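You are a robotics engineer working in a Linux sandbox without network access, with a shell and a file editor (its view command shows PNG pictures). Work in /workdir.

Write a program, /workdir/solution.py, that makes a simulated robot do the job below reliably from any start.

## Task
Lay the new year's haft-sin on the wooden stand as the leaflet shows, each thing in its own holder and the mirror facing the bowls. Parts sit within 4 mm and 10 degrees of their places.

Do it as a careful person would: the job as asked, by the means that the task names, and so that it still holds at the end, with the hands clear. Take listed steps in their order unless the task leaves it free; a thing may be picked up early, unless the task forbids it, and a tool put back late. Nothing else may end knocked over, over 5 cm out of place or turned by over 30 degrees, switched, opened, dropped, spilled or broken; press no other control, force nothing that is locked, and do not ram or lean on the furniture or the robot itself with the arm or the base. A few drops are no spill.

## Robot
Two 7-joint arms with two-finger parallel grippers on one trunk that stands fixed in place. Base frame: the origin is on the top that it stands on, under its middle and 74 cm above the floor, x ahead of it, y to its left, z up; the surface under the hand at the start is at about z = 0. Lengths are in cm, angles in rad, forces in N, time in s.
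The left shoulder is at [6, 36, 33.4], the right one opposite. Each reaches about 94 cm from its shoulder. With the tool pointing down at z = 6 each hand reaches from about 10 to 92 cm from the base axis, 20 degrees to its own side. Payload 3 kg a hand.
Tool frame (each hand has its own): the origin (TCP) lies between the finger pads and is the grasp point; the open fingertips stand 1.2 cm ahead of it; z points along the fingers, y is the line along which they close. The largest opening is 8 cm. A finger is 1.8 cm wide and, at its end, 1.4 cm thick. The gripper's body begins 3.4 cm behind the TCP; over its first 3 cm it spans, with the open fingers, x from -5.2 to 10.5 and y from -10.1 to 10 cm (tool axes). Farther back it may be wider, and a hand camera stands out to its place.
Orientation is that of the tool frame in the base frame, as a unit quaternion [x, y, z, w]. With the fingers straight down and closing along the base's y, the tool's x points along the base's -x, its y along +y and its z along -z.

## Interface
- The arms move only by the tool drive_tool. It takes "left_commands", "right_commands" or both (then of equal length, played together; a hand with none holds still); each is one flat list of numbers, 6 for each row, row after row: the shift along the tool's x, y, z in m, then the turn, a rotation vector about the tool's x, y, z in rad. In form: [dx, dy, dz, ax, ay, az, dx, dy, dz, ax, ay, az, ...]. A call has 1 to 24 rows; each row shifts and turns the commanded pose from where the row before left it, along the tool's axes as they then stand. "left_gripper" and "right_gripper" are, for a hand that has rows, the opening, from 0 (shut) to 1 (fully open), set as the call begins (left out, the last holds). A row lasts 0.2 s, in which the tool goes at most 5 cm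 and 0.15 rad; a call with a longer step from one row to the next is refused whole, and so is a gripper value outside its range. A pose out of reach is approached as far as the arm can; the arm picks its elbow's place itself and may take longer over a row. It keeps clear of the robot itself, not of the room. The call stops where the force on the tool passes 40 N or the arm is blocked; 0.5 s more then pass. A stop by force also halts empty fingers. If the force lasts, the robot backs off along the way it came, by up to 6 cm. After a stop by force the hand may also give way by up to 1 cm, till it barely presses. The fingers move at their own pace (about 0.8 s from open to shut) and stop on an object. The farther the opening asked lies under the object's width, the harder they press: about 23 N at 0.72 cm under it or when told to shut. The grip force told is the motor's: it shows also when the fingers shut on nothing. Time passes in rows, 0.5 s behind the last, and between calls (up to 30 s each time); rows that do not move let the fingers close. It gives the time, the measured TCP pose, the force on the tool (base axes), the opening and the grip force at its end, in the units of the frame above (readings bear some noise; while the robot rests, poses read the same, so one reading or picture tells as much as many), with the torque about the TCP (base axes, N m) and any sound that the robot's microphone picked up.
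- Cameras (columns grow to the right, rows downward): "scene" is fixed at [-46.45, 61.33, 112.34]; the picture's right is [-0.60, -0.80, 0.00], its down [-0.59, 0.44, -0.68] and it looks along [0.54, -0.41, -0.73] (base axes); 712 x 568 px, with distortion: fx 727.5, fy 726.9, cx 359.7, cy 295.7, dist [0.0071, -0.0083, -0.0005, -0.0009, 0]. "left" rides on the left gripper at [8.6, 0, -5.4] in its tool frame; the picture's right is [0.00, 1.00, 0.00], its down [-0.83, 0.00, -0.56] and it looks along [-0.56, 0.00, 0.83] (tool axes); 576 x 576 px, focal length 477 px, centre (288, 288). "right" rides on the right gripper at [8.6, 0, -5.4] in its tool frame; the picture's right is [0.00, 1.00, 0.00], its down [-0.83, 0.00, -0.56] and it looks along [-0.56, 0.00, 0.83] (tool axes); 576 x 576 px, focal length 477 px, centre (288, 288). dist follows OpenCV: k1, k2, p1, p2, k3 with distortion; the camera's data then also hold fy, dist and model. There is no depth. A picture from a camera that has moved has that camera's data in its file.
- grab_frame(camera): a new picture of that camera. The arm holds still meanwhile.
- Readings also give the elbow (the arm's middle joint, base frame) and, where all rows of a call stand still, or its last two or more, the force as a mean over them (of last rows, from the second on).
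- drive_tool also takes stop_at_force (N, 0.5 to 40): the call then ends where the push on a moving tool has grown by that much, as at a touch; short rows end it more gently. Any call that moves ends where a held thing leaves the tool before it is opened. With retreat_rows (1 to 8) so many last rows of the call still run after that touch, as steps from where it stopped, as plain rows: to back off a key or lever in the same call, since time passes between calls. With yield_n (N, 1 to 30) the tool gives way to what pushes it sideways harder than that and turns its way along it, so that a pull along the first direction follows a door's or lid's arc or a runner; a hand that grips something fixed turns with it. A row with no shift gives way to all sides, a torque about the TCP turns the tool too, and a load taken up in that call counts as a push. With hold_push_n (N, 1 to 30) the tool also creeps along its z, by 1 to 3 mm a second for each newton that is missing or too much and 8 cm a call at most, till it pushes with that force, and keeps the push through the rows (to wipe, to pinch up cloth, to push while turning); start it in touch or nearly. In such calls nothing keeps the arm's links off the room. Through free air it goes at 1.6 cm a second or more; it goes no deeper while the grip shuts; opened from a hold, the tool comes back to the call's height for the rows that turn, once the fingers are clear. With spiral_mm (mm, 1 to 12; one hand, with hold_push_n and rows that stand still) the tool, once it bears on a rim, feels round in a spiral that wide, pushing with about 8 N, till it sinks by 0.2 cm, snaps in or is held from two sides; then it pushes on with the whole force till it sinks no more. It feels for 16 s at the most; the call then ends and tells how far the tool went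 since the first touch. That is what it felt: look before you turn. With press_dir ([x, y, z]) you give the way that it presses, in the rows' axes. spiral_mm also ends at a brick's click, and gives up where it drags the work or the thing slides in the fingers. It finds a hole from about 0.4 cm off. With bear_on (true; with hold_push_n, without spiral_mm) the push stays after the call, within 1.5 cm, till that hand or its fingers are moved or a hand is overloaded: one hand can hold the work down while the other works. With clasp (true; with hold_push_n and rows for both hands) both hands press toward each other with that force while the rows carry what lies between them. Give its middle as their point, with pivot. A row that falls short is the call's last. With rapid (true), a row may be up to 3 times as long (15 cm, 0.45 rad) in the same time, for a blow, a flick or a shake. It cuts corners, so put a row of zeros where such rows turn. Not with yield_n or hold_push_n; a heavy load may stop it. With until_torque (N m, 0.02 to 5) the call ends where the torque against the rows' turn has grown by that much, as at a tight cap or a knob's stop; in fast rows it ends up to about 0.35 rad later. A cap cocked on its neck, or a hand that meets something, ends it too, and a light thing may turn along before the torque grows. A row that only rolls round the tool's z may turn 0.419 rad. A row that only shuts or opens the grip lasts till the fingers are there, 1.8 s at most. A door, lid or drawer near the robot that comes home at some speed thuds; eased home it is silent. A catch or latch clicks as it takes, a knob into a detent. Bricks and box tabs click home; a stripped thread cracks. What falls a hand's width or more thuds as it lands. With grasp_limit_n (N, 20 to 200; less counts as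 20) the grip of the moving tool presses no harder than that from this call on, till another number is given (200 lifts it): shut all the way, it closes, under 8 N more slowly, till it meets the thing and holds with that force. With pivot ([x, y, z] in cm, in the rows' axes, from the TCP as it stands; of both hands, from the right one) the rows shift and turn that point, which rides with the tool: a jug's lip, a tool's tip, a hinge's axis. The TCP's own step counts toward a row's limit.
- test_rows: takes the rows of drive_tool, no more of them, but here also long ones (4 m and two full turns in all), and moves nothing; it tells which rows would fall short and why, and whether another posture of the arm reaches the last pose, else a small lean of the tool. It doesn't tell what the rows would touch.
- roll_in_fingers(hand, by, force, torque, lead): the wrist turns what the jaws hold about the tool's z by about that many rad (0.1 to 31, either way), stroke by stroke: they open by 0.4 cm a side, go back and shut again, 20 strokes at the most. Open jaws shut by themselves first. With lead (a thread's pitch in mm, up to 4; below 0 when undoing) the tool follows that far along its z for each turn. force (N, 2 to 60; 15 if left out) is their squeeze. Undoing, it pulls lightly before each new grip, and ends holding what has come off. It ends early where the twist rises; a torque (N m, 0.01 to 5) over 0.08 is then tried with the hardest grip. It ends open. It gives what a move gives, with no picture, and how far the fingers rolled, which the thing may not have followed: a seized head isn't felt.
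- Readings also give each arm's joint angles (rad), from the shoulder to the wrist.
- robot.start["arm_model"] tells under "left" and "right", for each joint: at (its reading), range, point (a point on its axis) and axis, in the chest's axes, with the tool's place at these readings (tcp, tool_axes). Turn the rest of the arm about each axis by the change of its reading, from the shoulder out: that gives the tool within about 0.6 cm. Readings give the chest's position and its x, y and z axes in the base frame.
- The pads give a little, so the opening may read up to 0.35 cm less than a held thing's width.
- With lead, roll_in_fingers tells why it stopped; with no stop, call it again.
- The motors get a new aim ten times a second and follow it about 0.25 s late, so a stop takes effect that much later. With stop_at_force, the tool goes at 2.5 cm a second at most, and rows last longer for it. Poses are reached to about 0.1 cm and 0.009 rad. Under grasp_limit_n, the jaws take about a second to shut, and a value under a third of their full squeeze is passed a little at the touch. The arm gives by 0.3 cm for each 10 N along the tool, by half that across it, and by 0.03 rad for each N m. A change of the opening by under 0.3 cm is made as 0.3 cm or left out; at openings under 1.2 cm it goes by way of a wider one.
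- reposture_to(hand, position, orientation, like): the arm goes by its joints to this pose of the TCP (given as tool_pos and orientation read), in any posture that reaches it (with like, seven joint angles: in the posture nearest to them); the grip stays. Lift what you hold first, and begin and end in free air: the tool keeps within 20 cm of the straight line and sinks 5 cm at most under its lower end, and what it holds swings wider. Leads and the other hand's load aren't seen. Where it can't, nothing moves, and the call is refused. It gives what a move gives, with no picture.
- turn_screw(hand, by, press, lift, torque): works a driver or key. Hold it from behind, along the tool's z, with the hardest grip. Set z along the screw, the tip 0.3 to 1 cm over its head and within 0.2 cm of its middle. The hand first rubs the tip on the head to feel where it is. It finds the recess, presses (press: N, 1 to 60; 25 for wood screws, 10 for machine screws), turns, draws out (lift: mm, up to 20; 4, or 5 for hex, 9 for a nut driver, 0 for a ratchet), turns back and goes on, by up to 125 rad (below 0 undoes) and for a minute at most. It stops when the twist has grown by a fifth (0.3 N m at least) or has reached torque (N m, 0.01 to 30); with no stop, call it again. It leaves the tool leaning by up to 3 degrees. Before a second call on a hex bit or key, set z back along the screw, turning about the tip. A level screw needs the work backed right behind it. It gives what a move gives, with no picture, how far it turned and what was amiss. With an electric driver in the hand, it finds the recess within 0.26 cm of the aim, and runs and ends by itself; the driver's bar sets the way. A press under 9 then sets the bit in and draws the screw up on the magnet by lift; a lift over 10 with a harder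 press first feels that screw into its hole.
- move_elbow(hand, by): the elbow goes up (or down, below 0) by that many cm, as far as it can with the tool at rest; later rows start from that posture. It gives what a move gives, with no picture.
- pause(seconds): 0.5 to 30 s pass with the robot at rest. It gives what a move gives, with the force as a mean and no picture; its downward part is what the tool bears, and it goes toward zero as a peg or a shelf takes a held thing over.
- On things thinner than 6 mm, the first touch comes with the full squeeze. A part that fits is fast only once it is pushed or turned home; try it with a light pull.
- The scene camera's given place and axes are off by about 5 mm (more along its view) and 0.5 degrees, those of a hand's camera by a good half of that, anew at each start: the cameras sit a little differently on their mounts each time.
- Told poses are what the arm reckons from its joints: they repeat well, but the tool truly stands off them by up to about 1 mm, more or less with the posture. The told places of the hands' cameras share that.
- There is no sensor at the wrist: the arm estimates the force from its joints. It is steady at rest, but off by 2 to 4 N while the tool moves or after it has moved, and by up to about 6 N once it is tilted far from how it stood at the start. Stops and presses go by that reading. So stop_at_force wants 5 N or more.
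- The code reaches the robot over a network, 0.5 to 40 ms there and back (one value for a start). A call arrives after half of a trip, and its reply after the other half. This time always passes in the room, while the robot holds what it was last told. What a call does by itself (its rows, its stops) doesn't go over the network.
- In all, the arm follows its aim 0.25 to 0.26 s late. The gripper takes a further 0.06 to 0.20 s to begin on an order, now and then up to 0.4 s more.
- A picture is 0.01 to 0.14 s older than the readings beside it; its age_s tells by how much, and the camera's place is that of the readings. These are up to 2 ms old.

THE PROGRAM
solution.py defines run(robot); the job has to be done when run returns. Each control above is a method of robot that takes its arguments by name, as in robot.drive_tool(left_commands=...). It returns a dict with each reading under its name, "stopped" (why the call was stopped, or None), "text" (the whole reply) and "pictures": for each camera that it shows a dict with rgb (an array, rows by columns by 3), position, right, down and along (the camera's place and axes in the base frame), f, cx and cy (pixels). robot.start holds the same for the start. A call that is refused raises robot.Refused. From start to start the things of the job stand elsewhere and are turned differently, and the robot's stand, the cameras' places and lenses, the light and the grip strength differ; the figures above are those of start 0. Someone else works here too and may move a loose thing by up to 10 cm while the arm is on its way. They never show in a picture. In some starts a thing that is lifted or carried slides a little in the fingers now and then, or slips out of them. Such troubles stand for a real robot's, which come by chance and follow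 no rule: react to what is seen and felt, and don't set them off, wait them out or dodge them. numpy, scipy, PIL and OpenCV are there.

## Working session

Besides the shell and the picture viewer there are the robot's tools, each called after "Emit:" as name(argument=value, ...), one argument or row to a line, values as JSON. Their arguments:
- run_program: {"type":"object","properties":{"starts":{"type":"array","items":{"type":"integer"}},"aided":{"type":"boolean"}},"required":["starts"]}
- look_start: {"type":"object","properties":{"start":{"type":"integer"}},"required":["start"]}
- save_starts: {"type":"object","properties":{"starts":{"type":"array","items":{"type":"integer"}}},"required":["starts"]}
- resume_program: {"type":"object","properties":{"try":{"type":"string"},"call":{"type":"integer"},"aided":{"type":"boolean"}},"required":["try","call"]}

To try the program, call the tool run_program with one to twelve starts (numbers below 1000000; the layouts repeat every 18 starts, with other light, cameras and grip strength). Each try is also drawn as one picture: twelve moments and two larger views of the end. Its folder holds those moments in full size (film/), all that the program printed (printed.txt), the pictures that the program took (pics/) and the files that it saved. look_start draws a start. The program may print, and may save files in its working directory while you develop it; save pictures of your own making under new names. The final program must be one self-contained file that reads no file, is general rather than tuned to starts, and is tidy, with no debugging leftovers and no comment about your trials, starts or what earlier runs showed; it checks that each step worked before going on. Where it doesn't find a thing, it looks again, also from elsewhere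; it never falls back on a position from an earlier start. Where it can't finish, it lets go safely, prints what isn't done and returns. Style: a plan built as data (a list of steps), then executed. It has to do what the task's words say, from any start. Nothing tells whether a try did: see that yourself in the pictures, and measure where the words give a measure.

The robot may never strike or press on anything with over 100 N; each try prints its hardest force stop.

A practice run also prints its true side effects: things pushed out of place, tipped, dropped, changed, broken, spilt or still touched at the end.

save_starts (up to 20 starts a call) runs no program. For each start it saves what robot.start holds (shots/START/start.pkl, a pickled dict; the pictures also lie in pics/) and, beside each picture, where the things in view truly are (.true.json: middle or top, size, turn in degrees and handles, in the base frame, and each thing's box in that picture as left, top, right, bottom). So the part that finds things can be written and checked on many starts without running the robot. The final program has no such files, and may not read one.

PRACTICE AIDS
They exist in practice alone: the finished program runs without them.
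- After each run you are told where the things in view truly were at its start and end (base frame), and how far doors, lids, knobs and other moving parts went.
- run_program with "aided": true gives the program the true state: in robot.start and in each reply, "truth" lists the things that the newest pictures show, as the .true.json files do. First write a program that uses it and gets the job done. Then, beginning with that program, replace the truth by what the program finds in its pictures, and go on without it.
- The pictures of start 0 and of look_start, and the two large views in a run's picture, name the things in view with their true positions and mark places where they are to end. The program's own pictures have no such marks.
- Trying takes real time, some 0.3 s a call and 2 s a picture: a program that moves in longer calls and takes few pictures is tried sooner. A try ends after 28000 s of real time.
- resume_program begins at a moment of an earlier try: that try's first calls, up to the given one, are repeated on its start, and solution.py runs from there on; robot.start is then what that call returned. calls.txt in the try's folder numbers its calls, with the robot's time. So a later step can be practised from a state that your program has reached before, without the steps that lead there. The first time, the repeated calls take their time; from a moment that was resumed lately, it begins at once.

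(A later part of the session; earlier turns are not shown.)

```bash
cd /workdir && sed -n 420,900p dev/hs.py
```

```text
    def middle(self):
        return self.place + self.frame[:3, :3] @ self.kind.middle

    @property
    def there(self):
        """Whether a look for it where it was showed it; in a shadow its outline alone will do."""
        return self.quality > FOUND or self.agreed > 0.65

    def solids(self):
        return [solid.at(self.frame) for solid in self.kind.solids]


class Trouble(Exception):
    """A step did not go as it should; it is worth another attempt."""


class DeadEnd(Exception):
    """The job can't be finished."""



# ------------------------------------------------------------------------------ the arms

CAMERA_AT = np.array([8.6, 0.0, -5.45])
CAMERA_ALONG = np.array([-0.562, 0.0, 0.827])
HAND_BODY = np.vstack([
    grid([-1.9, 1.9], np.linspace(-10, 10, 15), [-3.5, -5.7, -8, -10.2]),
    grid([0], np.linspace(-10.1, 10.1, 15), [-3.4]), grid([0], [-10.1, 10.1], [-5.7, -8, -10.2]),
    grid([-5.2, -2.8], [-1.6, 0, 1.6], [-4.4, -6.3, -8.2]),
    *[grid([x], [-1.4, 1.4], [z]) for x, z in ((7.6, -6.3), (9.8, -4.8), (11.3, -7.1), (9.1, -8.6))],
    grid([4, 6], [0], [-7.6]), circle(4.4, -11, count=10), circle(4.4, -14.5, count=10),
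    grid([-3, 3], [-9, -6, 6, 9], [-11, -14.5])])
HAND_HULL = np.vstack([grid([-1.9, 1.9], np.linspace(-10, 10, 5), [-3.5, -10.2]),
                       grid([-5.2, 11.3], [-1.6, 1.6], [-4.6, -8.4]), grid([0], [-5.4, 5.4], [1.2]),
                       grid([-3, 3], [-9, 9], [-14.5])])
LINK_RADII = np.array([6.5, 6.5, 6.2, 6.2, 6.2, 6.0, 6.0, 6.2, 6.0, 5.2, 3.5, 6.0, 5.5, 4.6, 5.0, 5.0])
FOREARM = slice(7, None)           # the balls of LINK_RADII that could meet the arm's own foot
JOINT_MARGIN = 0.06
ARM_MARGIN = 1.6                   # by which the robot keeps its arms apart
PARKED = np.array([-1.5, 0, 0, 1.9, 0, 1.4, -0.75])    # joints of an idle arm, swung out to its side
RAISED = np.array([-0.45, 0, 2.0, 0, 1.6])             # middle joints that hold the hand high
OPEN = 8.0
OPEN_PAD = np.array([(-0.875, 0.02, -0.6), (-0.875, 0.02, 0.9), (0.875, 0.02, 0.9), (0.875, 0.96, 0.9),
                     (0.875, 0.96, -0.49), (-0.875, 0.86, -0.6)]) + (0, OPEN / 2, 0)
OPEN_PADS = Kind([OPEN_PAD, OPEN_PAD * (1, -1, 1)], [], {}, vivid=1.0)


def finger_points(gap):
    """Points round both fingers in the tool's frame at this opening."""
    cuts = [grid([-half, half], gap / 2 + np.array([inner, outer]), [z])
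            for z, half, inner, outer in ((1.2, 0.9, 0, 1.35), (0.2, 0.9, 0, 1.5), (-0.8, 0.9, 0, 1.7),
                                          (-2.0, 1.05, 0.6, 2.5), (-3.2, 1.05, 0.6, 2.65))]
    one = np.vstack(cuts)
    return np.vstack([one, one * (1, -1, 1)])


def hand_points(gap):
    return np.vstack([HAND_BODY, finger_points(gap)])


class Chain:
    """Kinematics of one arm, for many postures at once."""

    def __init__(self, start, side):
        model = start["arm_model"][side]
        axes, origin = np.array(start["chest axes"]).T, np.array(start["chest position"])
        self.zero, self.limits = np.array(model["at"]), np.array(model["range"])
        self.points = np.array(model["point"]) @ axes.T + origin
        self.axes = np.array(model["axis"]) @ axes.T
        self.axes /= np.linalg.norm(self.axes, axis=1, keepdims=True)
        self.cross = np.array([np.cross(np.eye(3), axis) for axis in self.axes])
        self.tool = pose(axes @ model["tcp"] + origin,
                         Rotation.from_matrix(axes @ np.array(model["tool_axes"]).T).as_rotvec())
        self.shoulder = self.points[0]
        foot = self.shoulder[:2]
        self.foot = [post(7.5, (0, 14), foot), post(6.2, (0, self.shoulder[2]), foot),
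                     box(foot[0] + np.array([-16, 2]), foot[1] + np.array([-9.5, 9.5]), (0, 9))]

    def forward(self, q):
        """The tool's poses, and each joint's point and axis."""
        frame = np.tile(np.eye(4), (len(q), 1, 1))
        points, axes = np.empty((2, len(q), 7, 3))
        for i, (point, axis, cross) in enumerate(zip(self.points, self.axes, self.cross)):
            points[:, i] = frame[:, :3, :3] @ point + frame[:, :3, 3]
            axes[:, i] = frame[:, :3, :3] @ axis
            angle = (q[:, i] - self.zero[i])[:, None, None]
            joint = np.tile(np.eye(4), (len(q), 1, 1))
            joint[:, :3, :3] += np.sin(angle) * cross + (1 - np.cos(angle)) * (cross @ cross)
            joint[:, :3, 3] = point - joint[:, :3, :3] @ point
            frame = frame @ joint
        return frame @ self.tool, points, axes

    def balls(self, q):
        """The tool's poses and the centres of the balls (LINK_RADII) that cover the links."""
        tool, points, axes = self.forward(q)
        shoulder, upper, elbow, wrist, last = (points[:, i] for i in (1, 2, 3, 5, 6))
        back = axes[:, 4] * np.sign((axes[:, 4] * (elbow - wrist)).sum(1, keepdims=True))
        side, ahead = -axes[:, 5] * np.sign(self.shoulder[1]), tool[:, :3, 2]
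        centres = [shoulder + 7 * axes[:, 1], shoulder - 7 * axes[:, 1],
                   *[shoulder + part * (upper - shoulder) for part in (0.35, 0.55, 0.75)],
                   elbow + 5.5 * axes[:, 3], elbow - 5.5 * axes[:, 3],
                   wrist + 30 * back, wrist + 22 * back, wrist + 16 * back + 5 * side,
                   wrist + 9 * back + 9 * side, wrist + 7 * side, wrist,
                   last - 5 * ahead, last - 10.7 * ahead, last - 14.5 * ahead]
        return tool, np.stack(centres, 1)

    def strain(self, q):
        """Grows steeply as joints near their limits, and mildly as the elbow swings out."""
        share = (q - self.limits.mean(1)) / (np.ptp(self.limits, axis=1) / 2)
        return (share ** 10).sum(-1) + 0.15 * q[..., 2] ** 2

    def step(self, q, target, relax=0.0):
        """One least step of the joints towards the targets; gives it and the miss before it."""
        tool, points, axes = self.forward(q)
        twist = Rotation.from_matrix(target[:, :3, :3] @ np.swapaxes(tool[:, :3, :3], 1, 2))
        miss = np.c_[(target[:, :3, 3] - tool[:, :3, 3]) / 40, twist.as_rotvec()]
        jacobian = np.concatenate([np.cross(axes, tool[:, None, :3, 3] - points) / 40, axes], 2)
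        low, high = self.limits[:, 0] + JOINT_MARGIN, self.limits[:, 1] - JOINT_MARGIN
        share = (q - self.limits.mean(1)) / (np.ptp(self.limits, axis=1) / 2)
        wish = -relax * (3 * share ** 9 + 0.3 * q * np.eye(7)[2])
        free = np.ones_like(q)
        for _ in range(2):
            usable = jacobian * free[..., None]
            gram = np.swapaxes(usable, 1, 2) @ usable + 1e-3 * np.eye(6)
            left = miss - (wish[:, None] @ usable)[:, 0]
            change = wish * free + (usable @ np.linalg.solve(gram, left[..., None]))[..., 0]
            free = free * np.where((q + change < low) | (q + change > high), 0.05, 1)
        change /= np.maximum(1, np.abs(change).max(1, keepdims=True) / 0.5)
        return np.clip(q + change, low, high), 40 * np.linalg.norm(miss, axis=1)

    def postures(self, targets):
        """Easy postures that reach the targets: their target's index, and their joints."""
        toward = targets[:, :2, 3] - self.shoulder[:2]
        swing = np.arctan2(toward[:, 1], toward[:, 0]) * self.axes[0, 2]
        seeds = np.array([(0, 0, 0, 2.2, roll, 1.0, twist)
                          for roll in (0, 1.5, -1.5) for twist in (-2.4, 0.8)])
        q = (seeds + swing[:, None, None] * np.eye(7)[0]).reshape(-1, 7)
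        index = np.repeat(np.arange(len(targets)), len(seeds))
        for relax in [0.0] * 6 + [0.25] * 16 + [0.0] * 5:
            q, miss = self.step(q, targets[index], relax)
        kept = []
        for i in np.argsort(self.strain(q)):
            first = index[i] * len(seeds)
            twins = (k for k in kept if first <= k < first + len(seeds))
            if miss[i] < 0.1 and all(np.abs(q[i] - q[k]).max() > 0.8 for k in twins):
                kept.append(i)
        return index[kept], q[kept]

    def follow(self, q, paths):
        """The joints along paths (n, steps, 4, 4) of the tool, and whether they keep to them."""
        along, kept = [], np.ones(len(q), bool)
        for targets in np.swapaxes(paths, 0, 1):
            before = q
            for _ in range(4):
                q, miss = self.step(q, targets)
            kept &= (miss < 0.3) & (np.abs(q - before).max(1) < 1.0)
            along.append(q)
        return np.stack(along, 1), kept

    def room(self, q, parts, solids, low=()):
        """How far the arm keeps from itself and the robot's other parts, and how far from solids.

        Only the links, not the hand, have to keep clear of what is low.
        """
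        tool, centres = self.balls(q.reshape(-1, 7))
        hand = moved(tool, HAND_HULL)
        to_links = np.linalg.norm(hand[:, :, None] - centres[:, None, :5], axis=3) - LINK_RADII[:5]
        own = np.min([to_links.min((1, 2)), clearance(hand, self.foot, ARM_MARGIN),
                      clearance(centres[:, FOREARM], self.foot, LINK_RADII[FOREARM]),
                      clearance(hand, parts), clearance(centres, parts, LINK_RADII)], 0)
        world = np.minimum(clearance(hand, solids), clearance(centres, [*solids, *low], LINK_RADII))
        return own.reshape(q.shape[:-1]), world.reshape(q.shape[:-1])

    def solids(self, q):
        """The whole arm in this posture, as something for the other arm to keep clear of."""
        tool, centres = self.balls(q[None])
        hand = box((-5.5, 11.5), (-10.2, 10.2), (-15, 1.2)).at(tool[0])
        parts = self.foot + [hand] + [ball(*one) for one in zip(centres[0], LINK_RADII)]
        return [replace(part, grown=part.grown + ARM_MARGIN) for part in parts]


class Arm:
    """One arm of the robot: its readings and its moves."""

    def __init__(self, robot, readings, side):
        self.robot, self.readings, self.side = robot, readings, side
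        self.sign = 1 if side == "left" else -1
        self.chain = Chain(robot.start, side)
        self.camera_fix, self.white = np.eye(4), np.full(3, np.log(180), np.float32)
        self.camera_mount = np.linalg.inv(self.tool) @ camera_frame(robot.start["pictures"][side])
        self.stand = None          # the stand's frame as this arm reckons it

    @property
    def tool(self):
        turn = Rotation.from_quat(self.readings[self.side + "_orientation"]).as_rotvec()
        return pose(self.readings[self.side + "_tool_pos"], turn)

    @property
    def joints(self):
        return np.array(self.readings[self.side + "_joint angles"])

    @property
    def gap(self):
        return self.readings[self.side + "_finger_gap"]

    def call(self, control, **arguments):
        try:
            reply = getattr(self.robot, control)(**arguments)
        except self.robot.Refused as refusal:
            raise Trouble(f"the {self.side} arm refused a move: {refusal}") from None
        self.readings.update(reply)
        return reply

    def rows(self, path, stride, swing):
        """Rows that take the tool through the poses, each no longer than stride and swing."""
        rows, at = [], self.tool
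        for target, longest in zip(path, np.broadcast_to(stride, len(path))):
            shift, turn = target[:3, 3] - at[:3, 3], turn_between(at, target)
            count = int(max(np.linalg.norm(shift) / longest, np.linalg.norm(turn) / swing)) + 1
            for _ in range(count):
                rows.append([*(shift / count @ at[:3, :3] / 100), *(turn / count)])
                at = shifted(at @ pose(turn=turn / count), shift / count)
        return np.array(rows)

    def drive(self, path, stride=4.0, swing=0.13, gap=None, **options):
        """Move the tool through the poses; gives the reason if the robot stopped on the way."""
        rows = self.rows(path, stride, swing)
        if gap is not None:
            options[self.side + "_gripper"] = min(gap / 8, 1.0)
        for part in np.array_split(rows, -(-len(rows) // 24)):
            reply = self.call("drive_tool", **{self.side + "_commands": part.ravel().tolist()}, **options)
            if reply["stopped"]:
                return reply["stopped"]
        return None

    def move(self, path, **options):
        """Move through free air; anything but arriving is trouble."""
        stopped = self.drive(path, **options)
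        miss = np.linalg.norm(path[-1][:3, 3] - self.tool[:3, 3])
        if stopped or miss > 0.6:
            raise Trouble(f"the {self.side} hand did not arrive: {stopped or f'{miss:.1f} cm short'}")

    def can_follow(self, path):
        """Ask the robot whether its own joints would keep to the path."""
        rows = self.rows(path, stride=100, swing=2).ravel().tolist()
        try:
            return "fall short" not in self.robot.test_rows(**{self.side + "_commands": rows})["text"]
        except self.robot.Refused:
            return False

    def set_gap(self, gap):
        self.call("drive_tool", **{self.side + "_commands": [0.0] * 6,
                                   self.side + "_gripper": float(np.clip(gap / 8, 0, 1))})

    def swing(self, postures):
        """Go by the joints through the postures, in legs that are nearly straight; tells whether it did."""
        postures = np.vstack([self.joints, postures])
        tools = self.chain.forward(postures)[0]

        def bend(values):
            return np.abs(values - np.linspace(values[0], values[-1], len(values))).max()

        at = 0
        while at < len(postures) - 1:
            at = max(last for last in range(at + 1, len(postures))
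                     if bend(tools[at:last + 1, :3, 3]) < 9.0 and bend(postures[at:last + 1]) < 0.03)
            turn = Rotation.from_matrix(tools[at, :3, :3]).as_quat()
            try:
                if self.call("reposture_to", hand=self.side, position=tools[at, :3, 3].tolist(),
                             orientation=turn.tolist(), like=postures[at].tolist())["stopped"]:
                    return False
            except Trouble:
                return False
        return True


def joint_ways(start, end):
    """Postures along ways between two: straight, by a raised arm, and with some joints ahead of the rest."""
    first, half, last = (np.r_[q[0], RAISED, q[6]] for q in (start, (start + end) / 2, end))
    leading = [np.isin(np.arange(7), joints) for joints in ([], [1], [4, 5], [1, 4, 5])]
    roundabout = [[np.where(out, first, start), first, last, np.where(back, last, end)]
                  for out, back in product(leading, leading)]
    for lift in np.outer([0, -0.2, -0.45], leading[1]):
        roundabout += [[np.r_[start[0], end[1:]] + lift, end + lift],
                       [start + lift, np.r_[end[0], start[1:]] + lift]]
    return [np.vstack([np.linspace(a, b, int(np.abs(a - b).max() / 0.08) + 2)[1:]
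                       for a, b in zip([start, *stops], [*stops, end]) if np.any(a != b)])
            for stops in [[], [half], [first], [last], *roundabout]]


def camera_frame(picture):
    out = pose(picture["position"])
    out[:3, :3] = np.array([picture["right"], picture["down"], picture["along"]]).T
    return out


def viewpoint(target, distance, yaw, lean):
    """The tool pose at which its camera looks at the target from this far."""
    tool = tool_pose([0, 0, 0, yaw, lean])
    return shifted(tool, np.array(target) - tool[:3, :3] @ (CAMERA_AT + distance * CAMERA_ALONG))


# ------------------------------------------------------------------------------ measuring in pictures

EDGE = 0.05                        # least step of the log brightness over a pixel that is an edge
OFFSET_STEP = 0.5                  # pixels between the samples across an outline
CELL, MAP_CORNER, MAP_CELLS = 0.5, (-15.0, -95.0), (210, 380)      # the map of the table
CHANCE = np.random.default_rng(0).uniform(-1, 1, (1500, 6)) * (np.arange(1500) > 0)[:, None]


class View:
    """One picture of a hand's camera."""

    def __init__(self, arm, picture):
        self.arm, self.told = arm, camera_frame(picture)
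        self.tool = self.told @ np.linalg.inv(arm.camera_mount)
        self.focal, self.centre = picture["f"], np.array([picture["cx"], picture["cy"]]) - 0.5
        self.screens = np.split(moved(self.tool, finger_points(arm.gap)), 2)
        rgb = picture["rgb"].astype(np.float32)
        self.log = cv2.GaussianBlur(np.log(rgb + 20), (0, 0), 0.7)
        self.glare = rgb.min(2) > 235
        tint = np.log(cv2.GaussianBlur(rgb, (0, 0), 0.8) + 8)
        table = (np.ptp(tint, axis=2) < 0.4) & (rgb.max(2) < 250) & (rgb.min(2) > 60) & (self.mask() > 0)
        if table.mean() > 0.1:
            arm.white = np.median(tint[table][::7], axis=0)
        red, green, blue = np.moveaxis(tint - arm.white, 2, 0)
        saturation, hue = cv2.cartToPolar(red - green, green - blue, angleInDegrees=True)
        self.brightness = (red + green + blue) / 3
        self.colours = {name: np.packbits((np.abs((hue - middle + 180) % 360 - 180) <= leeway)
                                          & (saturation >= dull) & (saturation <= vivid)
                                          & (self.brightness >= dark) & (self.brightness <= bright))
                        for name, (middle, leeway, (dull, vivid), (dark, bright)) in COLOURS.items()}
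        lines = cv2.morphologyEx(self.brightness, cv2.MORPH_BLACKHAT, np.ones((7, 7))) > 0.2
        dark = (lines | (self.brightness < -0.55)).astype(np.uint8)
        self.colours["dark"] = np.packbits(cv2.dilate(dark, np.ones((3, 3))))

    @property
    def frame(self):
        return self.told @ self.arm.camera_fix

    def colour(self, name):
        """One where the picture has this colour, else zero."""
        bits = np.unpackbits(self.colours[name], count=self.glare.size)
        return bits.reshape(self.glare.shape).astype(np.float32)

    def whole(self):
        """The mask that leaves out only the picture's border."""
        return np.pad(np.ones(np.array(self.glare.shape) - 4, np.float32), 2)

    def project(self, points, frame=None):
        frame = self.frame if frame is None else frame
        local = (points - frame[:3, 3]) @ frame[:3, :3]
        return local[..., :2] / np.maximum(local[..., 2:], 0.5) * self.focal + self.centre

    def depth(self, points):
        return (points - self.frame[:3, 3]) @ self.frame[:3, 2]

    def telling(self, colour):
        """Where the picture can tell this colour: glare looks pale, whatever lies under it."""
        return ~self.glare | (colour == "pale")

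    def mask(self, shapes=()):
        """One where neither a hand nor these convex shapes are in the way, else zero."""
        mask = self.whole()
        for i, shape in enumerate([*self.screens, *shapes]):
            if self.depth(shape).max() > 1:
                hull = cv2.convexHull(self.project(shape).astype(np.int32))
                cv2.fillConvexPoly(mask, hull, 0)
                cv2.polylines(mask, [hull], True, 0, 15 if i < len(self.screens) else 3)
        return mask

    def mask_for(self, thing, things, heap=True):
        """The mask that leaves out what stands between the camera and the thing."""
        def away(other):
            return np.linalg.norm(other.place[:2] - self.frame[:2, 3]) - 0.5 * other.kind.hull[:, 2].max()
        nearer = [other for other in things if other is not thing and not other.kind.floor
                  and (thing.kind.floor or away(other) < away(thing))]
        return self.mask([moved(other.frame, other.kind.hull) for other in nearer if other.kind.grip]
                         + [moved(thing.frame, shape) for shape in thing.kind.heap if heap])

    def shows(self, thing, things=()):
        """The share of the thing that is in the picture and not behind something."""
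        mask = self.mask_for(thing, things, heap=False)
        return sample(mask, self.project(moved(thing.frame, thing.kind.hull))).mean()

    def laid_flat(self, image, z):
        """The image as it falls on the cells of the table's map, at height z."""
        lens = np.array([[self.focal, 0, self.centre[0]], [0, self.focal, self.centre[1]], [0, 0, 1]])
        cells = np.c_[(0, CELL, 0), (CELL, 0, 0), (*MAP_CORNER, z) - self.frame[:3, 3]]
        flat = cv2.warpPerspective(image, lens @ self.frame[:3, :3].T @ cells, MAP_CELLS[::-1],
                                   flags=cv2.INTER_LINEAR | cv2.WARP_INVERSE_MAP)
        return flat * float(z < self.frame[2, 3] - 2)

    def outline(self, frame, shapes, spacing=4):
        """Points of the shapes, in their own frame, along their outlines; and the normals there."""
        points, normals = [], []
        for shape in shapes:
            pixels = self.project(moved(frame, shape))
            order = cv2.convexHull(pixels.astype(np.float32), returnPoints=False)[:, 0]
            sides = pixels[np.roll(order, -1)] - pixels[order]
            lengths = np.linalg.norm(sides, axis=1)
            ends = np.cumsum(lengths)
            at = np.linspace(0, ends[-1], int(np.clip(ends[-1] / spacing, 12, 400)), endpoint=False)
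            side = np.searchsorted(ends, at, "right")
            rest = ((ends[side] - at) / lengths[side])[:, None]
            points.append(shape[order][side] * rest + shape[np.roll(order, -1)][side] * (1 - rest))
            normals.append(sides[side, ::-1] * (1, -1) / lengths[side, None])
        return np.vstack(points), np.vstack(normals)

    def facing(self, frame, points, normals):
        """How squarely a thing's surface, for one frame or a stack of them, faces the camera there."""
        eye = (self.frame[:3, 3] - frame[..., None, :3, 3]) @ frame[..., :3, :3]
        return (unit(eye - points) * normals).sum(-1)

    def contours(self, frame, kind):
        """The outlines of a kind of thing, with what the camera sees of its tenon and its bands."""
        ahead = [shape for shape in kind.outlines if self.depth(moved(frame, shape)).min() > 1]
        parts = [self.outline(frame, ahead or kind.outlines)]
        if kind.tenon and (frame[2, 3] > STAND_TOP + 2 or lies(frame)):
            points, normals = self.outline(frame, kind.tenon, spacing=2)
            apart = self.project(moved(frame, points))[:, None] - self.project(moved(frame, parts[0][0]))
            shown = (apart * parts[0][1]).sum(2).max(1) > 2
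            parts.append((points[shown], normals[shown]))
        for radius, z, slope in kind.bands:
            points, normals = self.outline(frame, [circle(radius, z)])
            outward = np.cos(slope * DEG) * points * (1, 1, 0) / radius + np.sin(slope * DEG) * UP
            shown = self.facing(frame, points, outward) > 0.2
            parts.append((points[shown], normals[shown]))
        return [np.vstack(part) for part in zip(*parts)]

    def edges(self, pixels, normals, reach, mask, vivid):
        """The strength of edges across an outline, up to reach pixels to either side."""
        offsets = np.arange(-reach - OFFSET_STEP, reach + 1.5 * OFFSET_STEP, OFFSET_STEP)
        spots = pixels[:, None] + offsets[:, None] * normals[:, None]
        along = normals[:, None, ::-1] * (1, -1)
        shades = sample(self.log, np.array([spots - along, spots, spots + along]))
        shades = vivid * shades + (vivid ** -0.5 - vivid) * shades.mean(-1, keepdims=True)
        before, after, shades = shades[0], shades[2], shades.mean(0)
        across = np.linalg.norm(shades[:, 2:] - shades[:, :-2], axis=2)
        strength = np.maximum(across - np.linalg.norm(after - before, axis=2)[:, 1:-1] / 2, 0)
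        return np.where(sample(mask, spots[:, 1:-1]) > 0.99, strength, np.nan)


def sample(image, pixels):
    """The image at these places; zero outside it."""
    flat = pixels.reshape(-1, 2).astype(np.float32)
    table = np.pad(flat, ((0, -len(flat) % 1024), (0, 0))).reshape(-1, 1024, 2)
    values = cv2.remap(image, table, None, cv2.INTER_LINEAR).reshape(-1, *image.shape[2:])
    return values[:len(flat)].reshape(pixels.shape[:-1] + image.shape[2:])


def nearest_edges(strength, reach):
    """For each row of strengths the offset of the edge that it most likely means, or nan."""
    offsets = np.linspace(-reach, reach, strength.shape[1])[1:-1]
    low, mid, high = strength[:, :-2], strength[:, 1:-1], strength[:, 2:]
    worth = np.where((mid >= low) & (mid > high) & (mid > EDGE), mid, 0)
    best = np.argmax(worth * np.exp(-(offsets / reach) ** 2), 1)
    low, mid, high, worth = (part[np.arange(len(best)), best] for part in (low, mid, high, worth))
    fine = OFFSET_STEP / 2 * (low - high) / np.minimum(low - 2 * mid + high, -1e-6)
    return np.where(worth > 0, offsets[best] + fine, np.nan)


@dataclass
class Fit:
    frame: np.ndarray
    agreed: float                  # share of the outline in view that lies on an edge
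    seen: float                    # share of the outline that is in view


def nudged(frame, pivot, change):
    """The frame shifted and turned about a pivot pose, in that pose's axes."""
    return pivot @ pose(change[:3], change[3:6]) @ np.linalg.inv(pivot) @ frame


def fit_outline(views, masks, kind, frame, spread, pivot=None, camera_spread=None):
    """Move a frame till the outlines of this kind of thing lie on the edges in the views.

    spread tells how far it may be off along and about the axes of the pivot; with
    camera_spread the place of the views' camera on its hand is corrected too.
    """
    pivot = frame if pivot is None else pivot
```

```bash
cd /workdir && sed -n 900,1400p dev/hs.py
```

```text
    pivot = frame if pivot is None else pivot
    arm, first_fix = views[0].arm, views[0].arm.camera_fix
    scale = np.r_[spread, np.zeros(6) if camera_spread is None else camera_spread]
    loose = np.flatnonzero(scale)

    def placed(values):
        change = np.zeros(12)
        change[loose] = values * scale[loose]
        return nudged(frame, pivot, change), pose(change[6:9], change[9:])

    def linearised(values, reach):
        """Edge strengths across all outlines, and how each value shifts the outlines."""
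        steps = np.vstack([0 * values, 0.01 * np.eye(len(values))])
        frames, fixes = zip(*[placed(values + step) for step in steps])
        parts = [(view, mask, kind, frames) for view, mask in zip(views, masks)]
        if camera_spread is not None:
            parts += [(view, view.whole(), OPEN_PADS, [view.tool] * len(steps)) for view in views]
        strengths, slopes = [], []
        for view, mask, shown, places in parts:
            points, normals = view.contours(places[0], shown)
            pixels = np.array([view.project(moved(at, points), view.frame @ fix)
                               for at, fix in zip(places, fixes)])
            strengths.append(view.edges(pixels[0], normals, reach, mask, shown.vivid))
            slopes.append(((pixels[1:] - pixels[0]) * normals).sum(2).T / 0.01)
        return np.vstack(strengths), np.vstack(slopes)

    values = np.zeros(len(loose))
    for width in (1.5, 0.5, 0.2) if camera_spread is None else ():
        slopes = linearised(values, 1)[1]
        reach = int(np.clip(width * np.percentile(np.abs(slopes).sum(1), 80), 2, 60))
        strength = np.minimum(np.nan_to_num(linearised(values, reach)[0], nan=EDGE / 2), 3 * EDGE)
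        strength = cv2.GaussianBlur(strength, (0, 1), 0.5 + reach / 12)
        every = -(-len(slopes) // 300)
        trials = width * CHANCE[:, :len(values)]
        columns = np.rint((trials @ slopes[::every].T + reach) / OFFSET_STEP).astype(int)
        worth = strength[np.arange(0, len(slopes), every), np.clip(columns, 0, strength.shape[1] - 1)]
        values = values + trials[np.argmax(worth.mean(1) * (1 - 0.02 * np.square(values + trials).sum(1)))]
    for reach in (2, 2, 2) if camera_spread is None else (10, 8, 6, 4, 3, 2, 2, 2):
        strength, slopes = linearised(values, reach)
        offsets = nearest_edges(strength, reach)
        found = ~np.isnan(offsets)
        step = np.zeros(len(values))
        for _ in range(4):
            weight = 0.5 / (1 + np.square((offsets[found] - slopes[found] @ step) / (reach / 4)))
            weighted = slopes[found].T * weight
            step = np.linalg.solve(weighted @ slopes[found] + np.eye(len(values)),
                                   weighted @ offsets[found] - values)
        values = values + step
    frame, fix = placed(values)
    arm.camera_fix = first_fix @ fix
    in_view = ~np.isnan(strength).any(1)
    on_edge = np.abs(offsets - slopes @ step)[in_view] < 1.0
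    return Fit(frame, on_edge.sum() / max(in_view.sum(), 20), in_view.mean())


def calibrate(views, stand):
    """Set the camera of these views right by the open pads and the stand; gives the stand's fit."""
    shifts = []
    for view in views:
        pads = fit_outline([view], [view.whole()], OPEN_PADS, view.tool, (0.35, 0.35, 0.35, 0, 0, 0))
        shifts.append((view.tool[:3, 3] - pads.frame[:3, 3]) @ view.frame[:3, :3])
    views[0].arm.camera_fix = views[0].arm.camera_fix @ pose(np.median(shifts, 0))
    masks, spread = [view.mask() for view in views], (1, 1, 0, 0, 0, 2 * DEG)
    rough = fit_outline(views, masks, stand.kind, stand.frame, spread)
    return fit_outline(views, masks, stand.kind, rough.frame, spread,
                       camera_spread=(0.3, 0.3, 0.3, 0.01, 0.01, 0.01))


# ------------------------------------------------------------------------------ finding things

def likely_frames(views, masks, kind, count):
    """The places on the table where the kind's colours match best."""
    shares = {}
    for colour, points in kind.marks.items():
        for z in np.unique(points[:, 2]):
            hits = 0
            for view, mask in zip(views, masks):
                known = mask * view.telling(colour)
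                hits = hits + view.laid_flat(np.dstack([view.colour(colour) * known, known]), z)
            shares[colour, z] = (hits[..., 0] + 0.03) / (hits[..., 1] + 0.1)
    headings = [0.0] if kind.round else np.arange(-180, 180, 5) * DEG
    scores = np.ones((len(headings), *MAP_CELLS), np.float32)
    for score, yaw in zip(scores, headings):
        for colour, points in kind.marks.items():
            cells = np.rint(moved(pose(turn=(0, 0, yaw)), points)[:, :2] / CELL).astype(int)
            share = sum(np.roll(shares[colour, z], -cell, (0, 1)) for cell, z in zip(cells, points[:, 2]))
            score *= (share / len(points)) ** (1 / len(kind.marks))
    best = scores.max(0)
    standing_out = cv2.GaussianBlur(best, (0, 0), 1) - 0.6 * cv2.GaussianBlur(best, (0, 0), 4 / CELL)
    frames = []
    for _ in range(count):
        row, column = np.unravel_index(np.argmax(standing_out), MAP_CELLS)
        if standing_out[row, column] < 0.15:
            break
        place = (MAP_CORNER[0] + row * CELL, MAP_CORNER[1] + column * CELL, 0)
        frames.append(pose(place, (0, 0, headings[np.argmax(scores[:, row, column])])))
        cv2.circle(standing_out, (int(column), int(row)), int(3 / CELL), 0, -1)
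    return frames


def resemblance(views, masks, kind, frames):
    """For each frame, how well the skin lies on its colours and those end with it; 0.5 if it is hidden."""
    hits, total = 0, 1e-3
    for view, mask in zip(views, masks):
        for colour, (points, normals) in kind.skin.items():
            patches = cv2.morphologyEx(view.colour(colour), cv2.MORPH_CLOSE, np.ones((5, 5)))
            facing = view.facing(frames, points, normals)
            on, beside = (points, facing > 0.2, 1), (points + 0.5 * normals, abs(facing) < 0.2, -1)
            for places, counted, sign in on, beside:
                votes = sample((patches - 0.5) * mask, view.project(moved(frames, places)))
                hits, total = hits + sign * (votes * counted).sum(-1), total + counted.sum(-1)
    return 0.5 + hits / total


def likeness(view, thing):
    """How well the thing's marks bear it out, or its skin if it is seen from the side: 0 to 1."""
    kind, shares = thing.kind, []
    if kind.skin and (lies(thing.frame) or view.frame[2, 3] < thing.middle[2] + 10):
        return min(1.0, 1.4 * resemblance([view], [view.mask()], kind, thing.frame))
    for colour, points in kind.marks.items():
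        pixels = view.project(moved(thing.frame, points))
        known = sample(view.mask() * view.telling(colour), pixels) > 0.99
        if known.mean() < 0.3:
            return 0.0
        shares.append(min(1.0, 1.2 * sample(view.colour(colour), pixels)[known].mean()))
    rough = np.abs(np.diff(sample(view.brightness, pixels)[known])).mean()
    unlike = max(0.0, kind.rough[0] - rough, rough - kind.rough[1])
    return np.prod(shares) ** (1 / len(shares)) / (1 + (unlike / 0.04) ** 2)


def measured(views, thing, things, spread, pivot=None):
    """The thing as its outline in the views places it."""
    masks = [view.mask_for(thing, things) for view in views]
    fit = fit_outline(views, masks, thing.kind, thing.frame, spread, pivot)
    seen = replace(thing, frame=fit.frame, agreed=fit.agreed)
    seen.quality = (max(likeness(view, seen) for view in views)
                    * min(1.0, fit.agreed / thing.kind.crisp) * min(1.0, fit.seen / 0.35))
    return seen


def remeasured(views, thing, things, across):
    """The thing where it rests, if it is no farther than this from where it was thought to be."""
    if lies(thing.frame):
        return measured(views, thing, things, (across, across, 0, 0, 0.03, 0.1), axial(thing))
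    swaying = {"mirror": (0, 0.07, 0.05), "candle": (0.02, 0.02, 0)}.get(thing.name, (0, 0, 0))
    return measured(views, thing, things, (across, across, 0, *swaying))


def axial(thing):
    """A level frame in the middle of a thing, with x the way that it is tilted."""
    return pose(thing.middle, azimuth(thing.frame) * UP)


def contained(view, thing):
    """One if the thing's colour ends at its outline, down to zero if it goes on all round."""
    if not thing.kind.round or len(thing.kind.marks) > 1:
        return 1.0
    points, normals = view.outline(thing.frame, [thing.kind.hull])
    outside = view.project(moved(thing.frame, points)) + 3 * normals
    return np.clip(1.1 - 2 * sample(view.colour(*thing.kind.marks), outside).mean(), 0, 1)


def stem_direction(views, apple):
    """The way from an apple's middle to the thin dark line of its stem, and how clearly that shows."""
    ways = directions(4000)
    darkness, count = 0, 0.5
    for view in views:
        size = 2 * int(0.3 * view.focal / view.depth(apple.middle)) + 1
        lines = cv2.morphologyEx(view.log[..., 0], cv2.MORPH_BLACKHAT, np.ones((size, size))) * view.mask()
        along = sample(lines, view.project(apple.middle + np.linspace(2.2, 2.8, 5)[:, None, None] * ways))
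        facing = ways @ unit(view.frame[:3, 3] - apple.middle) > 0.1
        darkness, count = darkness + facing * np.sqrt(along).mean(0), count + facing
    return ways[np.argmax(darkness / count)], np.max(darkness / count)


def shows_back(views, mirror):
    """Whether the mirror's dark back shows where its glass should be."""
    points = moved(mirror.frame, grid([0], np.linspace(-3, 3, 5), [5, 7, 9, 11]))
    return sum((sample(view.colour("plum") * view.mask(), view.project(points)).mean() > 0.7)
               * unit(points.mean(0) - view.frame[:3, 3]) @ mirror.frame[:3, 0] for view in views) > 0.25


def faced(views, thing):
    """The thing's frame, turned where its outline can't tell: by a mirror's back or an apple's stem."""
    if thing.name == "mirror" and shows_back(views, thing):
        return thing.frame @ pose(turn=np.pi * UP)
    if thing.name == "apple":
        way, clearness = stem_direction(views, thing)
        turn = turn_onto(thing.frame[:3, 2], way if clearness > 0.27 else np.array([0.01, 0, -1]))
        if np.linalg.norm(turn) > 18 * DEG:
            return nudged(thing.frame, pose(thing.middle), np.r_[0, 0, 0, turn])
    return thing.frame


def grounded(frame, things):
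    """The frame, lifted onto what is there to stand on."""
    floors = [thing.kind.floor for thing in things
              if thing.solids()[0].distance(np.array([*frame[:2, 3], 0.3])) < 0]
    return shifted(frame, max(floors, default=0.0) * UP)


def hiding(views, things):
    """Masks for the views that leave out these things."""
    return [view.mask([moved(thing.frame, thing.kind.hull) for thing in things]) for view in views]


def sightings(views, name, things):
    """Upright things of this kind that the views may show."""
    kind = KINDS[name]
    deceiving = [thing for thing in things if thing.name in ("leaflet", "mirror") and kind.round]
    found = []
    frames = likely_frames(views, hiding(views, deceiving), kind, kind.count + 3 + 5 * (name == "garlic"))
    if name == "stand":
        frames += [frame @ pose(turn=np.pi * UP) for frame in frames[:1]]
    for frame in frames:
        guess = Thing(name, grounded(frame, things) if kind.grip else frame)
        if name == "mirror":
            guess.frame = guess.frame @ pose(turn=np.pi * UP * (frame[0, 0] < 0))
            guess.frame = faced(views, guess)
        spread = (1, 1, 0, 0, 0, 0) if kind.round else (1.2, 1.2, 0, 0, 0, 4 * DEG)
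        for view in sorted(views, key=lambda view: -likeness(view, guess))[:3]:
            if likeness(view, guess):
                seen = measured([view], guess, things, spread)
                seen.quality *= contained(view, seen) * view.shows(seen) ** 2 if kind.grip else 1
                found.append(seen)
    return found


def find(views, names, things, least=FOUND):
    """The best sightings of these kinds, no two in the same place nor in one that is taken."""
    found = []
    seen = [thing for name in names if views for thing in sightings(views, name, things)]
    for thing in sorted(seen, key=lambda thing: -thing.quality):
        rivals = [other for other in things + found if (other.kind.grip > 0) == (thing.kind.grip > 0)]
        if (thing.quality > least and sum(other.name == thing.name for other in rivals) < thing.kind.count
                and all(np.linalg.norm((other.place - thing.place)[:2]) > 3 for other in rivals)):
            found.append(thing)
    return found


def glimpses(views, name, things):
    """Poses, turned every way, that lay the skin of a thing of this kind on its colours in the views."""
    kind, found = KINDS[name], []
    if not kind.skin or not views:
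        return find(views, [name], things)
    masks = hiding(views, [thing for thing in things if not thing.kind.floor])
    blob = replace(kind, marks={next(iter(kind.skin)): disc(1.5, 2.5)})
    middles = [spot[:3, 3] + 2.5 * UP for spot in likely_frames(views, masks, blob, 2)]
    upright = likely_frames(views, masks, kind, 8)
    upright.sort(key=lambda spot: -resemblance(views, masks, kind, spot))
    middles += [spot[:3, 3] + kind.middle + UP for spot in upright[:2]]
    swing = 0.02 if kind.stout else 0.3
    for i, middle in enumerate(middles):
        if any(np.linalg.norm(middle - other) < 2.5 for other in middles[:i]):
            continue
        frames = np.array([pose(middle, turn_onto(UP, way)) @ pose(-kind.middle) for way in directions(60)])
        for size, chances in zip(np.geomspace(2, 0.2, 12), np.split(CHANCE[:240], 12)):
            steps = [pose(kind.middle + chance[:3], swing * chance[3:]) @ pose(-kind.middle)
                     for chance in size * np.vstack([CHANCE[0], chances])]
            trials = frames[:, None] @ np.array(steps)
            scores = resemblance(views, masks, kind, trials)
            frames = trials[np.arange(len(frames)), scores.argmax(1)]
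        found += [Thing(name, frame, score) for frame, score in zip(frames, scores.max(1))]
    found.sort(key=lambda thing: -thing.quality)
    return [thing for thing in found if thing.quality > max(0.58, found[0].quality - 0.15)]


def find_anyhow(views, name, things):
    """The best sighting of a thing of this kind, upright or fallen, in several views; or None."""
    def refined(guess, size):
        return measured(views, guess, things, size * np.repeat([0.2, 0.08], 3), axial(guess))

    def worth(seen):
        agreed = np.mean([measured([view], seen, things, (0.1, 0.1, 0.1, 0, 0, 0)).agreed for view in views])
        colours = resemblance(views, masks, seen.kind, seen.frame) if seen.kind.skin else 0.0
        return agreed + colours + 0.3 * min(0.0, 0.1 + clearance(moved(seen.frame, seen.kind.hull), taken))

    masks = hiding(views, [thing for thing in things if not thing.kind.floor])
    taken = [TABLE] + [thing.solids()[0] for thing in things if thing.kind.stout or thing.name == "stand"]
    rough = [refined(guess, 2.5) for guess in glimpses(views, name, things)]
    rough.sort(key=lambda seen: seen.agreed)
    found = [refined(refined(guess, 2.0), 1.0) for guess in rough[-10:]]
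    found += [remeasured(views, guess, things, 0.4) for guess in find(views, [name], things)]
    found = [seen for seen in found if seen.quality > FOUND and clearance(seen.middle[None], taken) > 0.3]
    best = max(found, key=worth, default=None)
    if not best:
        return None
    best.frame = faced(views, best)
    best = refined(best, 0.5)
    if not lies(best.frame):
        upright = replace(best, frame=pose(best.place, heading(best.frame) * UP))
        upright = measured(views, upright, things, (0.3, 0.3, 0.3, 0, 0, 0))
        best = upright if upright.agreed > best.agreed - 0.1 else best
    floor = grounded(shifted(best.frame, -best.place[2] * UP), things)
    if not lies(floor) and abs(floor[2, 3] - best.place[2]) < 0.45:
        best.frame = floor
    return best


# ------------------------------------------------------------------------------ planning a transfer

TRAVEL_HEIGHT = 30.0               # of the empty hand, over everything on the table
ENTRY = 6.0                        # the last stretch to a grasp goes along the fingers
PLAY, TIGHT_PLAY = 1.5, 0.9        # how much wider than a thing the jaws open: upright, fallen
HAND_ROOM, LINK_ROOM, CARRY_ROOM = 0.35, 1.0, 1.8      # the least clearances
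CARRY_HEIGHT = 6.0                 # the least for a load, so that it passes over a stray bowl
CARRY_STEPS = 10
LEAN_COST = 4.0                    # for each rad of lean
ALL_YAWS = np.arange(-180, 180, 4) * DEG
TIGHT_ROOM = 0.12                  # the hand's least clearance at a fallen thing
RIGHTING_LEANS = np.arange(-76, 45, 5) * DEG           # at which a fallen thing may be taken up
TABLE_LEANS = (-56 * DEG, 36 * DEG)                    # between which it may be set on the table


@dataclass
class Hold:
    """One way to have a thing in the fingers."""
    cost: float
    yaws: tuple                    # those that the hand may have at the thing, and at its goal
    leans: tuple                   # likewise; a change stands a fallen thing up
    grip: float                    # the height on the thing at which the jaws take it
    gap: float                     # their opening before and after
    lift: float = 0.0              # how far the TCP stays over that point
    room: float = HAND_ROOM

    def tool(self, thing, yaw):
        """The tool's pose at the thing, with the jaws square to a mirror or a fallen candle."""
        if not thing.kind.stout and (lies(thing.frame) or not thing.kind.round):
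            square = azimuth(thing.frame) if thing.kind.round else heading(thing.frame) + np.pi / 2
            yaw += wrapped(2 * (square - yaw)) / 2
        point = thing.place + self.grip * thing.frame[:3, 2] + self.lift * UP
        return backed(tool_pose([*point, yaw, self.leans[0]]), thing.kind.short)

    def held(self, thing, tool):
        """The thing's frame in the tool's, once the jaws have centred it and set it square."""
        held = np.linalg.inv(tool) @ thing.frame
        grip = held[:3, 3] + self.grip * held[:3, 2]
        held = pose(turn=turn_onto(held[:3, 2], held[:3, 2] * (1, 0, 1))) @ held
        return shifted(held, grip * (1, 0, 1) - held[:3, 3] - self.grip * held[:3, 2])


@dataclass
class Route:
    """How one arm takes a thing from where it stands to its goal."""
    arm: Arm
    hold: Hold
    joints: np.ndarray             # the posture over the thing
    carry: np.ndarray              # stances from over the thing to over the goal
    release: np.ndarray            # the tool's pose at the goal
    path: np.ndarray               # all the tool's poses, from over the thing to clear of the goal
    cost: float


def backed(tool, by):
    return shifted(tool, -by * tool[..., :3, 2])


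def at_height(tool, z):
    return shifted(tool, np.multiply.outer(z - tool[..., 2, 3], UP))


def way_out(tool):
    """Poses (..., n, 4, 4) that take an open hand from a grasp to the travel height."""
    entry = backed(tool, ENTRY)
    heights = np.linspace(entry[..., 2, 3], TRAVEL_HEIGHT, 4)
    return np.stack([backed(tool, ENTRY / 2), *[at_height(entry, z) for z in heights]], -3)


def skyline(solids):
    """For each cell of the table's map, the height that keeps clear of the solids."""
    rows, columns = (corner + CELL * np.arange(count) for corner, count in zip(MAP_CORNER, MAP_CELLS))
    heights = np.full(MAP_CELLS, CARRY_HEIGHT)
    for solid in solids:
        centre, size = solid.frame[:3, 3], np.linalg.norm(solid.span) + solid.grown + CARRY_ROOM
        near = np.ix_(np.abs(rows - centre[0]) < size, np.abs(columns - centre[1]) < size)
        top = centre[2] + np.abs(solid.frame[2, :3]) @ solid.span + solid.grown
        if 0 < top and 2 * centre[2] - top < TRAVEL_HEIGHT:
            over = solid.distance(grid(rows[near[0]], columns[near[1]], centre[2:])) < CARRY_ROOM
            heights[near] = np.maximum(heights[near], (top + CARRY_ROOM) * over.reshape(heights[near].shape))
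    return heights


def carries(arm, starts, ends, load, heights):
    """The lowest level ways between stances, round the arm's foot or nearer to it."""
    foot = complex(*arm.chain.shoulder[:2])
    first, last = (stances[:, 0] + 1j * stances[:, 1] - foot for stances in (starts, ends))
    part = np.linspace(0, 1, 3 * CARRY_STEPS + 1)[:, None]
    straight = first + part * (last - first)
    arc = (abs(first) + part * (abs(last) - abs(first))) * np.exp(
        1j * (np.angle(first) + part * (np.angle(last) - np.angle(first))))
    ways = []
    for bulge in (arc, straight, straight * (1 - part * (1 - part))):
        way = np.swapaxes(starts + part[..., None] * (ends - starts), 0, 1)
        way[..., 0], way[..., 1], way[..., 2] = (bulge.T + foot).real, (bulge.T + foot).imag, 0
        points = moved(tool_pose(way), load)
        cells = np.rint((points[..., :2] - MAP_CORNER) / CELL).astype(int).clip(0, np.array(MAP_CELLS) - 1)
        needed = (heights[cells[..., 0], cells[..., 1]] - points[..., 2]).max((1, 2))
        way[..., 2] = np.maximum(needed, np.maximum(starts[:, 2], ends[:, 2]) + 3)[:, None]
        ways.append(way[:, ::3])
    ways = np.array(ways)
    return ways[np.argmin(ways[:, :, 0, 2] + np.arange(3)[:, None], 0), np.arange(len(starts))]


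def squeeze(room, least, ample):
    """What it costs to have only this much room: nothing if it is ample, endless under the least."""
    return np.where(room < least, np.inf, 3 * np.clip((ample - room) / (ample - least), 0, 1) ** 2)


def crowding(own, world):
    """What an arm's tight room costs; the robot guards its own parts, so there it may be tried."""
    return squeeze(own, -1.0, 5) + 6 * np.maximum(0, LINK_ROOM - own) + squeeze(world, LINK_ROOM, 5)


def hand_room(tools, gap, solids):
    """The room that the open hand has at these poses and on its way to them."""
    return np.min([clearance(moved(backed(tools, by), hand_points(gap)), solids)
                   for by in np.linspace(0, ENTRY, 3)], 0)


def roomy_stances(hold, end, point, anchor, solids):
    """Stances at one end of a route that put the tool's anchor at a point, and what their tightness costs.

    The best yaw of each sector is kept; right at the robot's trunk, where few will do, all are.
    """
    stances = np.array([(0, 0, 0, yaw, hold.leans[end]) for yaw in hold.yaws[end]])
    stances[:, :3] = point - tool_pose(stances)[:, :3, :3] @ anchor
    room = hand_room(tool_pose(stances), hold.gap, solids)
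    sectors = np.array_split(np.arange(len(stances)), min(18 if point[0] > 10 else 90, len(stances)))
    best = [sector[np.argmax(room[sector])] for sector in sectors if room[sector].max() > hold.room]
    return stances[best], squeeze(room[best], hold.room, 1.6)


def footholds(arm, tools, solids):
    """Postures that reach these poses and can rise from them: the pose's index, the way up, the cost."""
    index, q = arm.chain.postures(tools)
    rising, rises = arm.chain.follow(q, way_out(tools[index]))
    rising = np.concatenate([q[:, None], rising], 1)
    costs = (2 * arm.chain.strain(rising) + crowding(*arm.chain.room(rising, *solids))).max(1, initial=0)
    good = rises & (costs < np.inf)
    return index[good], rising[good], costs[good]


def routes_with(arm, hold, picks, places, load, solids, heights):
    """The routes that one arm has between roomy stances."""
    ends = []
    for stances, tightness in (picks, places):
        index, rising, costs = footholds(arm, tool_pose(stances), solids)
        if not len(index):
            return []
        ends.append((stances[index], rising, costs + tightness[index]))
    (picks, pick_q, pick_cost), (places, place_q, place_cost) = ends
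    apart = np.abs(pick_q[:, None, 0] - place_q[:, 0]).sum(2)
    costs = hold.cost + pick_cost[:, None] + place_cost + 0.3 * apart
    order = np.argsort(costs, None)
    for batch in range(0, min(len(order), 240), 40):
        i, j = np.tile(np.unravel_index(order[batch:batch + 40], costs.shape), 2)
        starts, ends = picks[i], places[j]
        turn = wrapped(ends[:, 3] - starts[:, 3])
        ends[:, 3] = starts[:, 3] + turn - 2 * np.pi * np.sign(turn) * (np.arange(len(i)) >= len(i) / 2)
        carry = carries(arm, starts, ends, load, heights)
        grasp, release = tool_pose(starts)[:, None], tool_pose(ends)[:, None]
        onward = np.concatenate([tool_pose(carry), release, way_out(release[:, 0])], 1)
        q, arrives = arm.chain.follow(pick_q[i, 0], onward)
        good = np.flatnonzero(arrives & (carry[:, 0, 2] < TRAVEL_HEIGHT + 5))
        totals = (costs[i, j][good] + 0.15 * carry[good, 0, 2] + 2 * arm.chain.strain(q[good]).max(1)
                  + crowding(*arm.chain.room(q[good], *solids)).max(1))
        path = np.concatenate([way_out(grasp[:, 0])[:, -4::-1], grasp, onward[:, :-3], onward[:, -1:]], 1)
        found = [Route(arm, hold, pick_q[i[k], -1], carry[k], release[k, 0], path[k], total)
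                 for k, total in zip(good, totals) if total < np.inf]
        if found:
            return found
    return []


def lean_cost(lean):
    return LEAN_COST * (abs(lean) + max(lean, 0))


def upright_holds(thing, goal):
    """The ways to hold a thing that stands."""
    kind = thing.kind
    sides = [(ALL_YAWS, ALL_YAWS)] if kind.round else [
        [[heading(frame) + half] for frame in (thing.frame, goal)] for half in (np.pi / 2, -np.pi / 2)]
    return [Hold(lean_cost((lean - kind.leans[0]) * DEG), yaws, (lean * DEG,) * 2,
                 kind.grip, kind.width + PLAY) for lean in kind.leans for yaws in sides]


def fallen_holds(thing, goal, solids):
    """The ways to hold a fallen thing and to turn it as its goal is; on the table, as near as may be."""
    kind, axis, found = thing.kind, thing.frame[:3, 2], []
    for yaw in azimuth(thing.frame) + np.arange(0, 360, 12 if kind.stout else 180) * DEG:
        along, across = pose(turn=-yaw * UP)[:2, :3] @ axis
        turn = np.arctan2(along, axis[2]) - np.sign(along) * tilt(goal)
        yaws = [yaw], [azimuth(goal) + np.pi * (along < 0)] if lies(goal) else ALL_YAWS
        for lean, grip in product(RIGHTING_LEANS, kind.grips) if abs(across) < 0.22 else ():
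            wanted = wrapped(lean + turn)
            last = np.clip(wanted, *TABLE_LEANS) if on_table(goal) else wanted
            askew = abs(wanted - last)
            cost = ((lean_cost(lean) + lean_cost(last)) / 2 + 8 * abs(across)
                    + 12 * askew + 5 * (askew > 10 * DEG))
            hold = Hold(cost, yaws, (lean, last), grip, kind.width + TIGHT_PLAY, room=TIGHT_ROOM)
```

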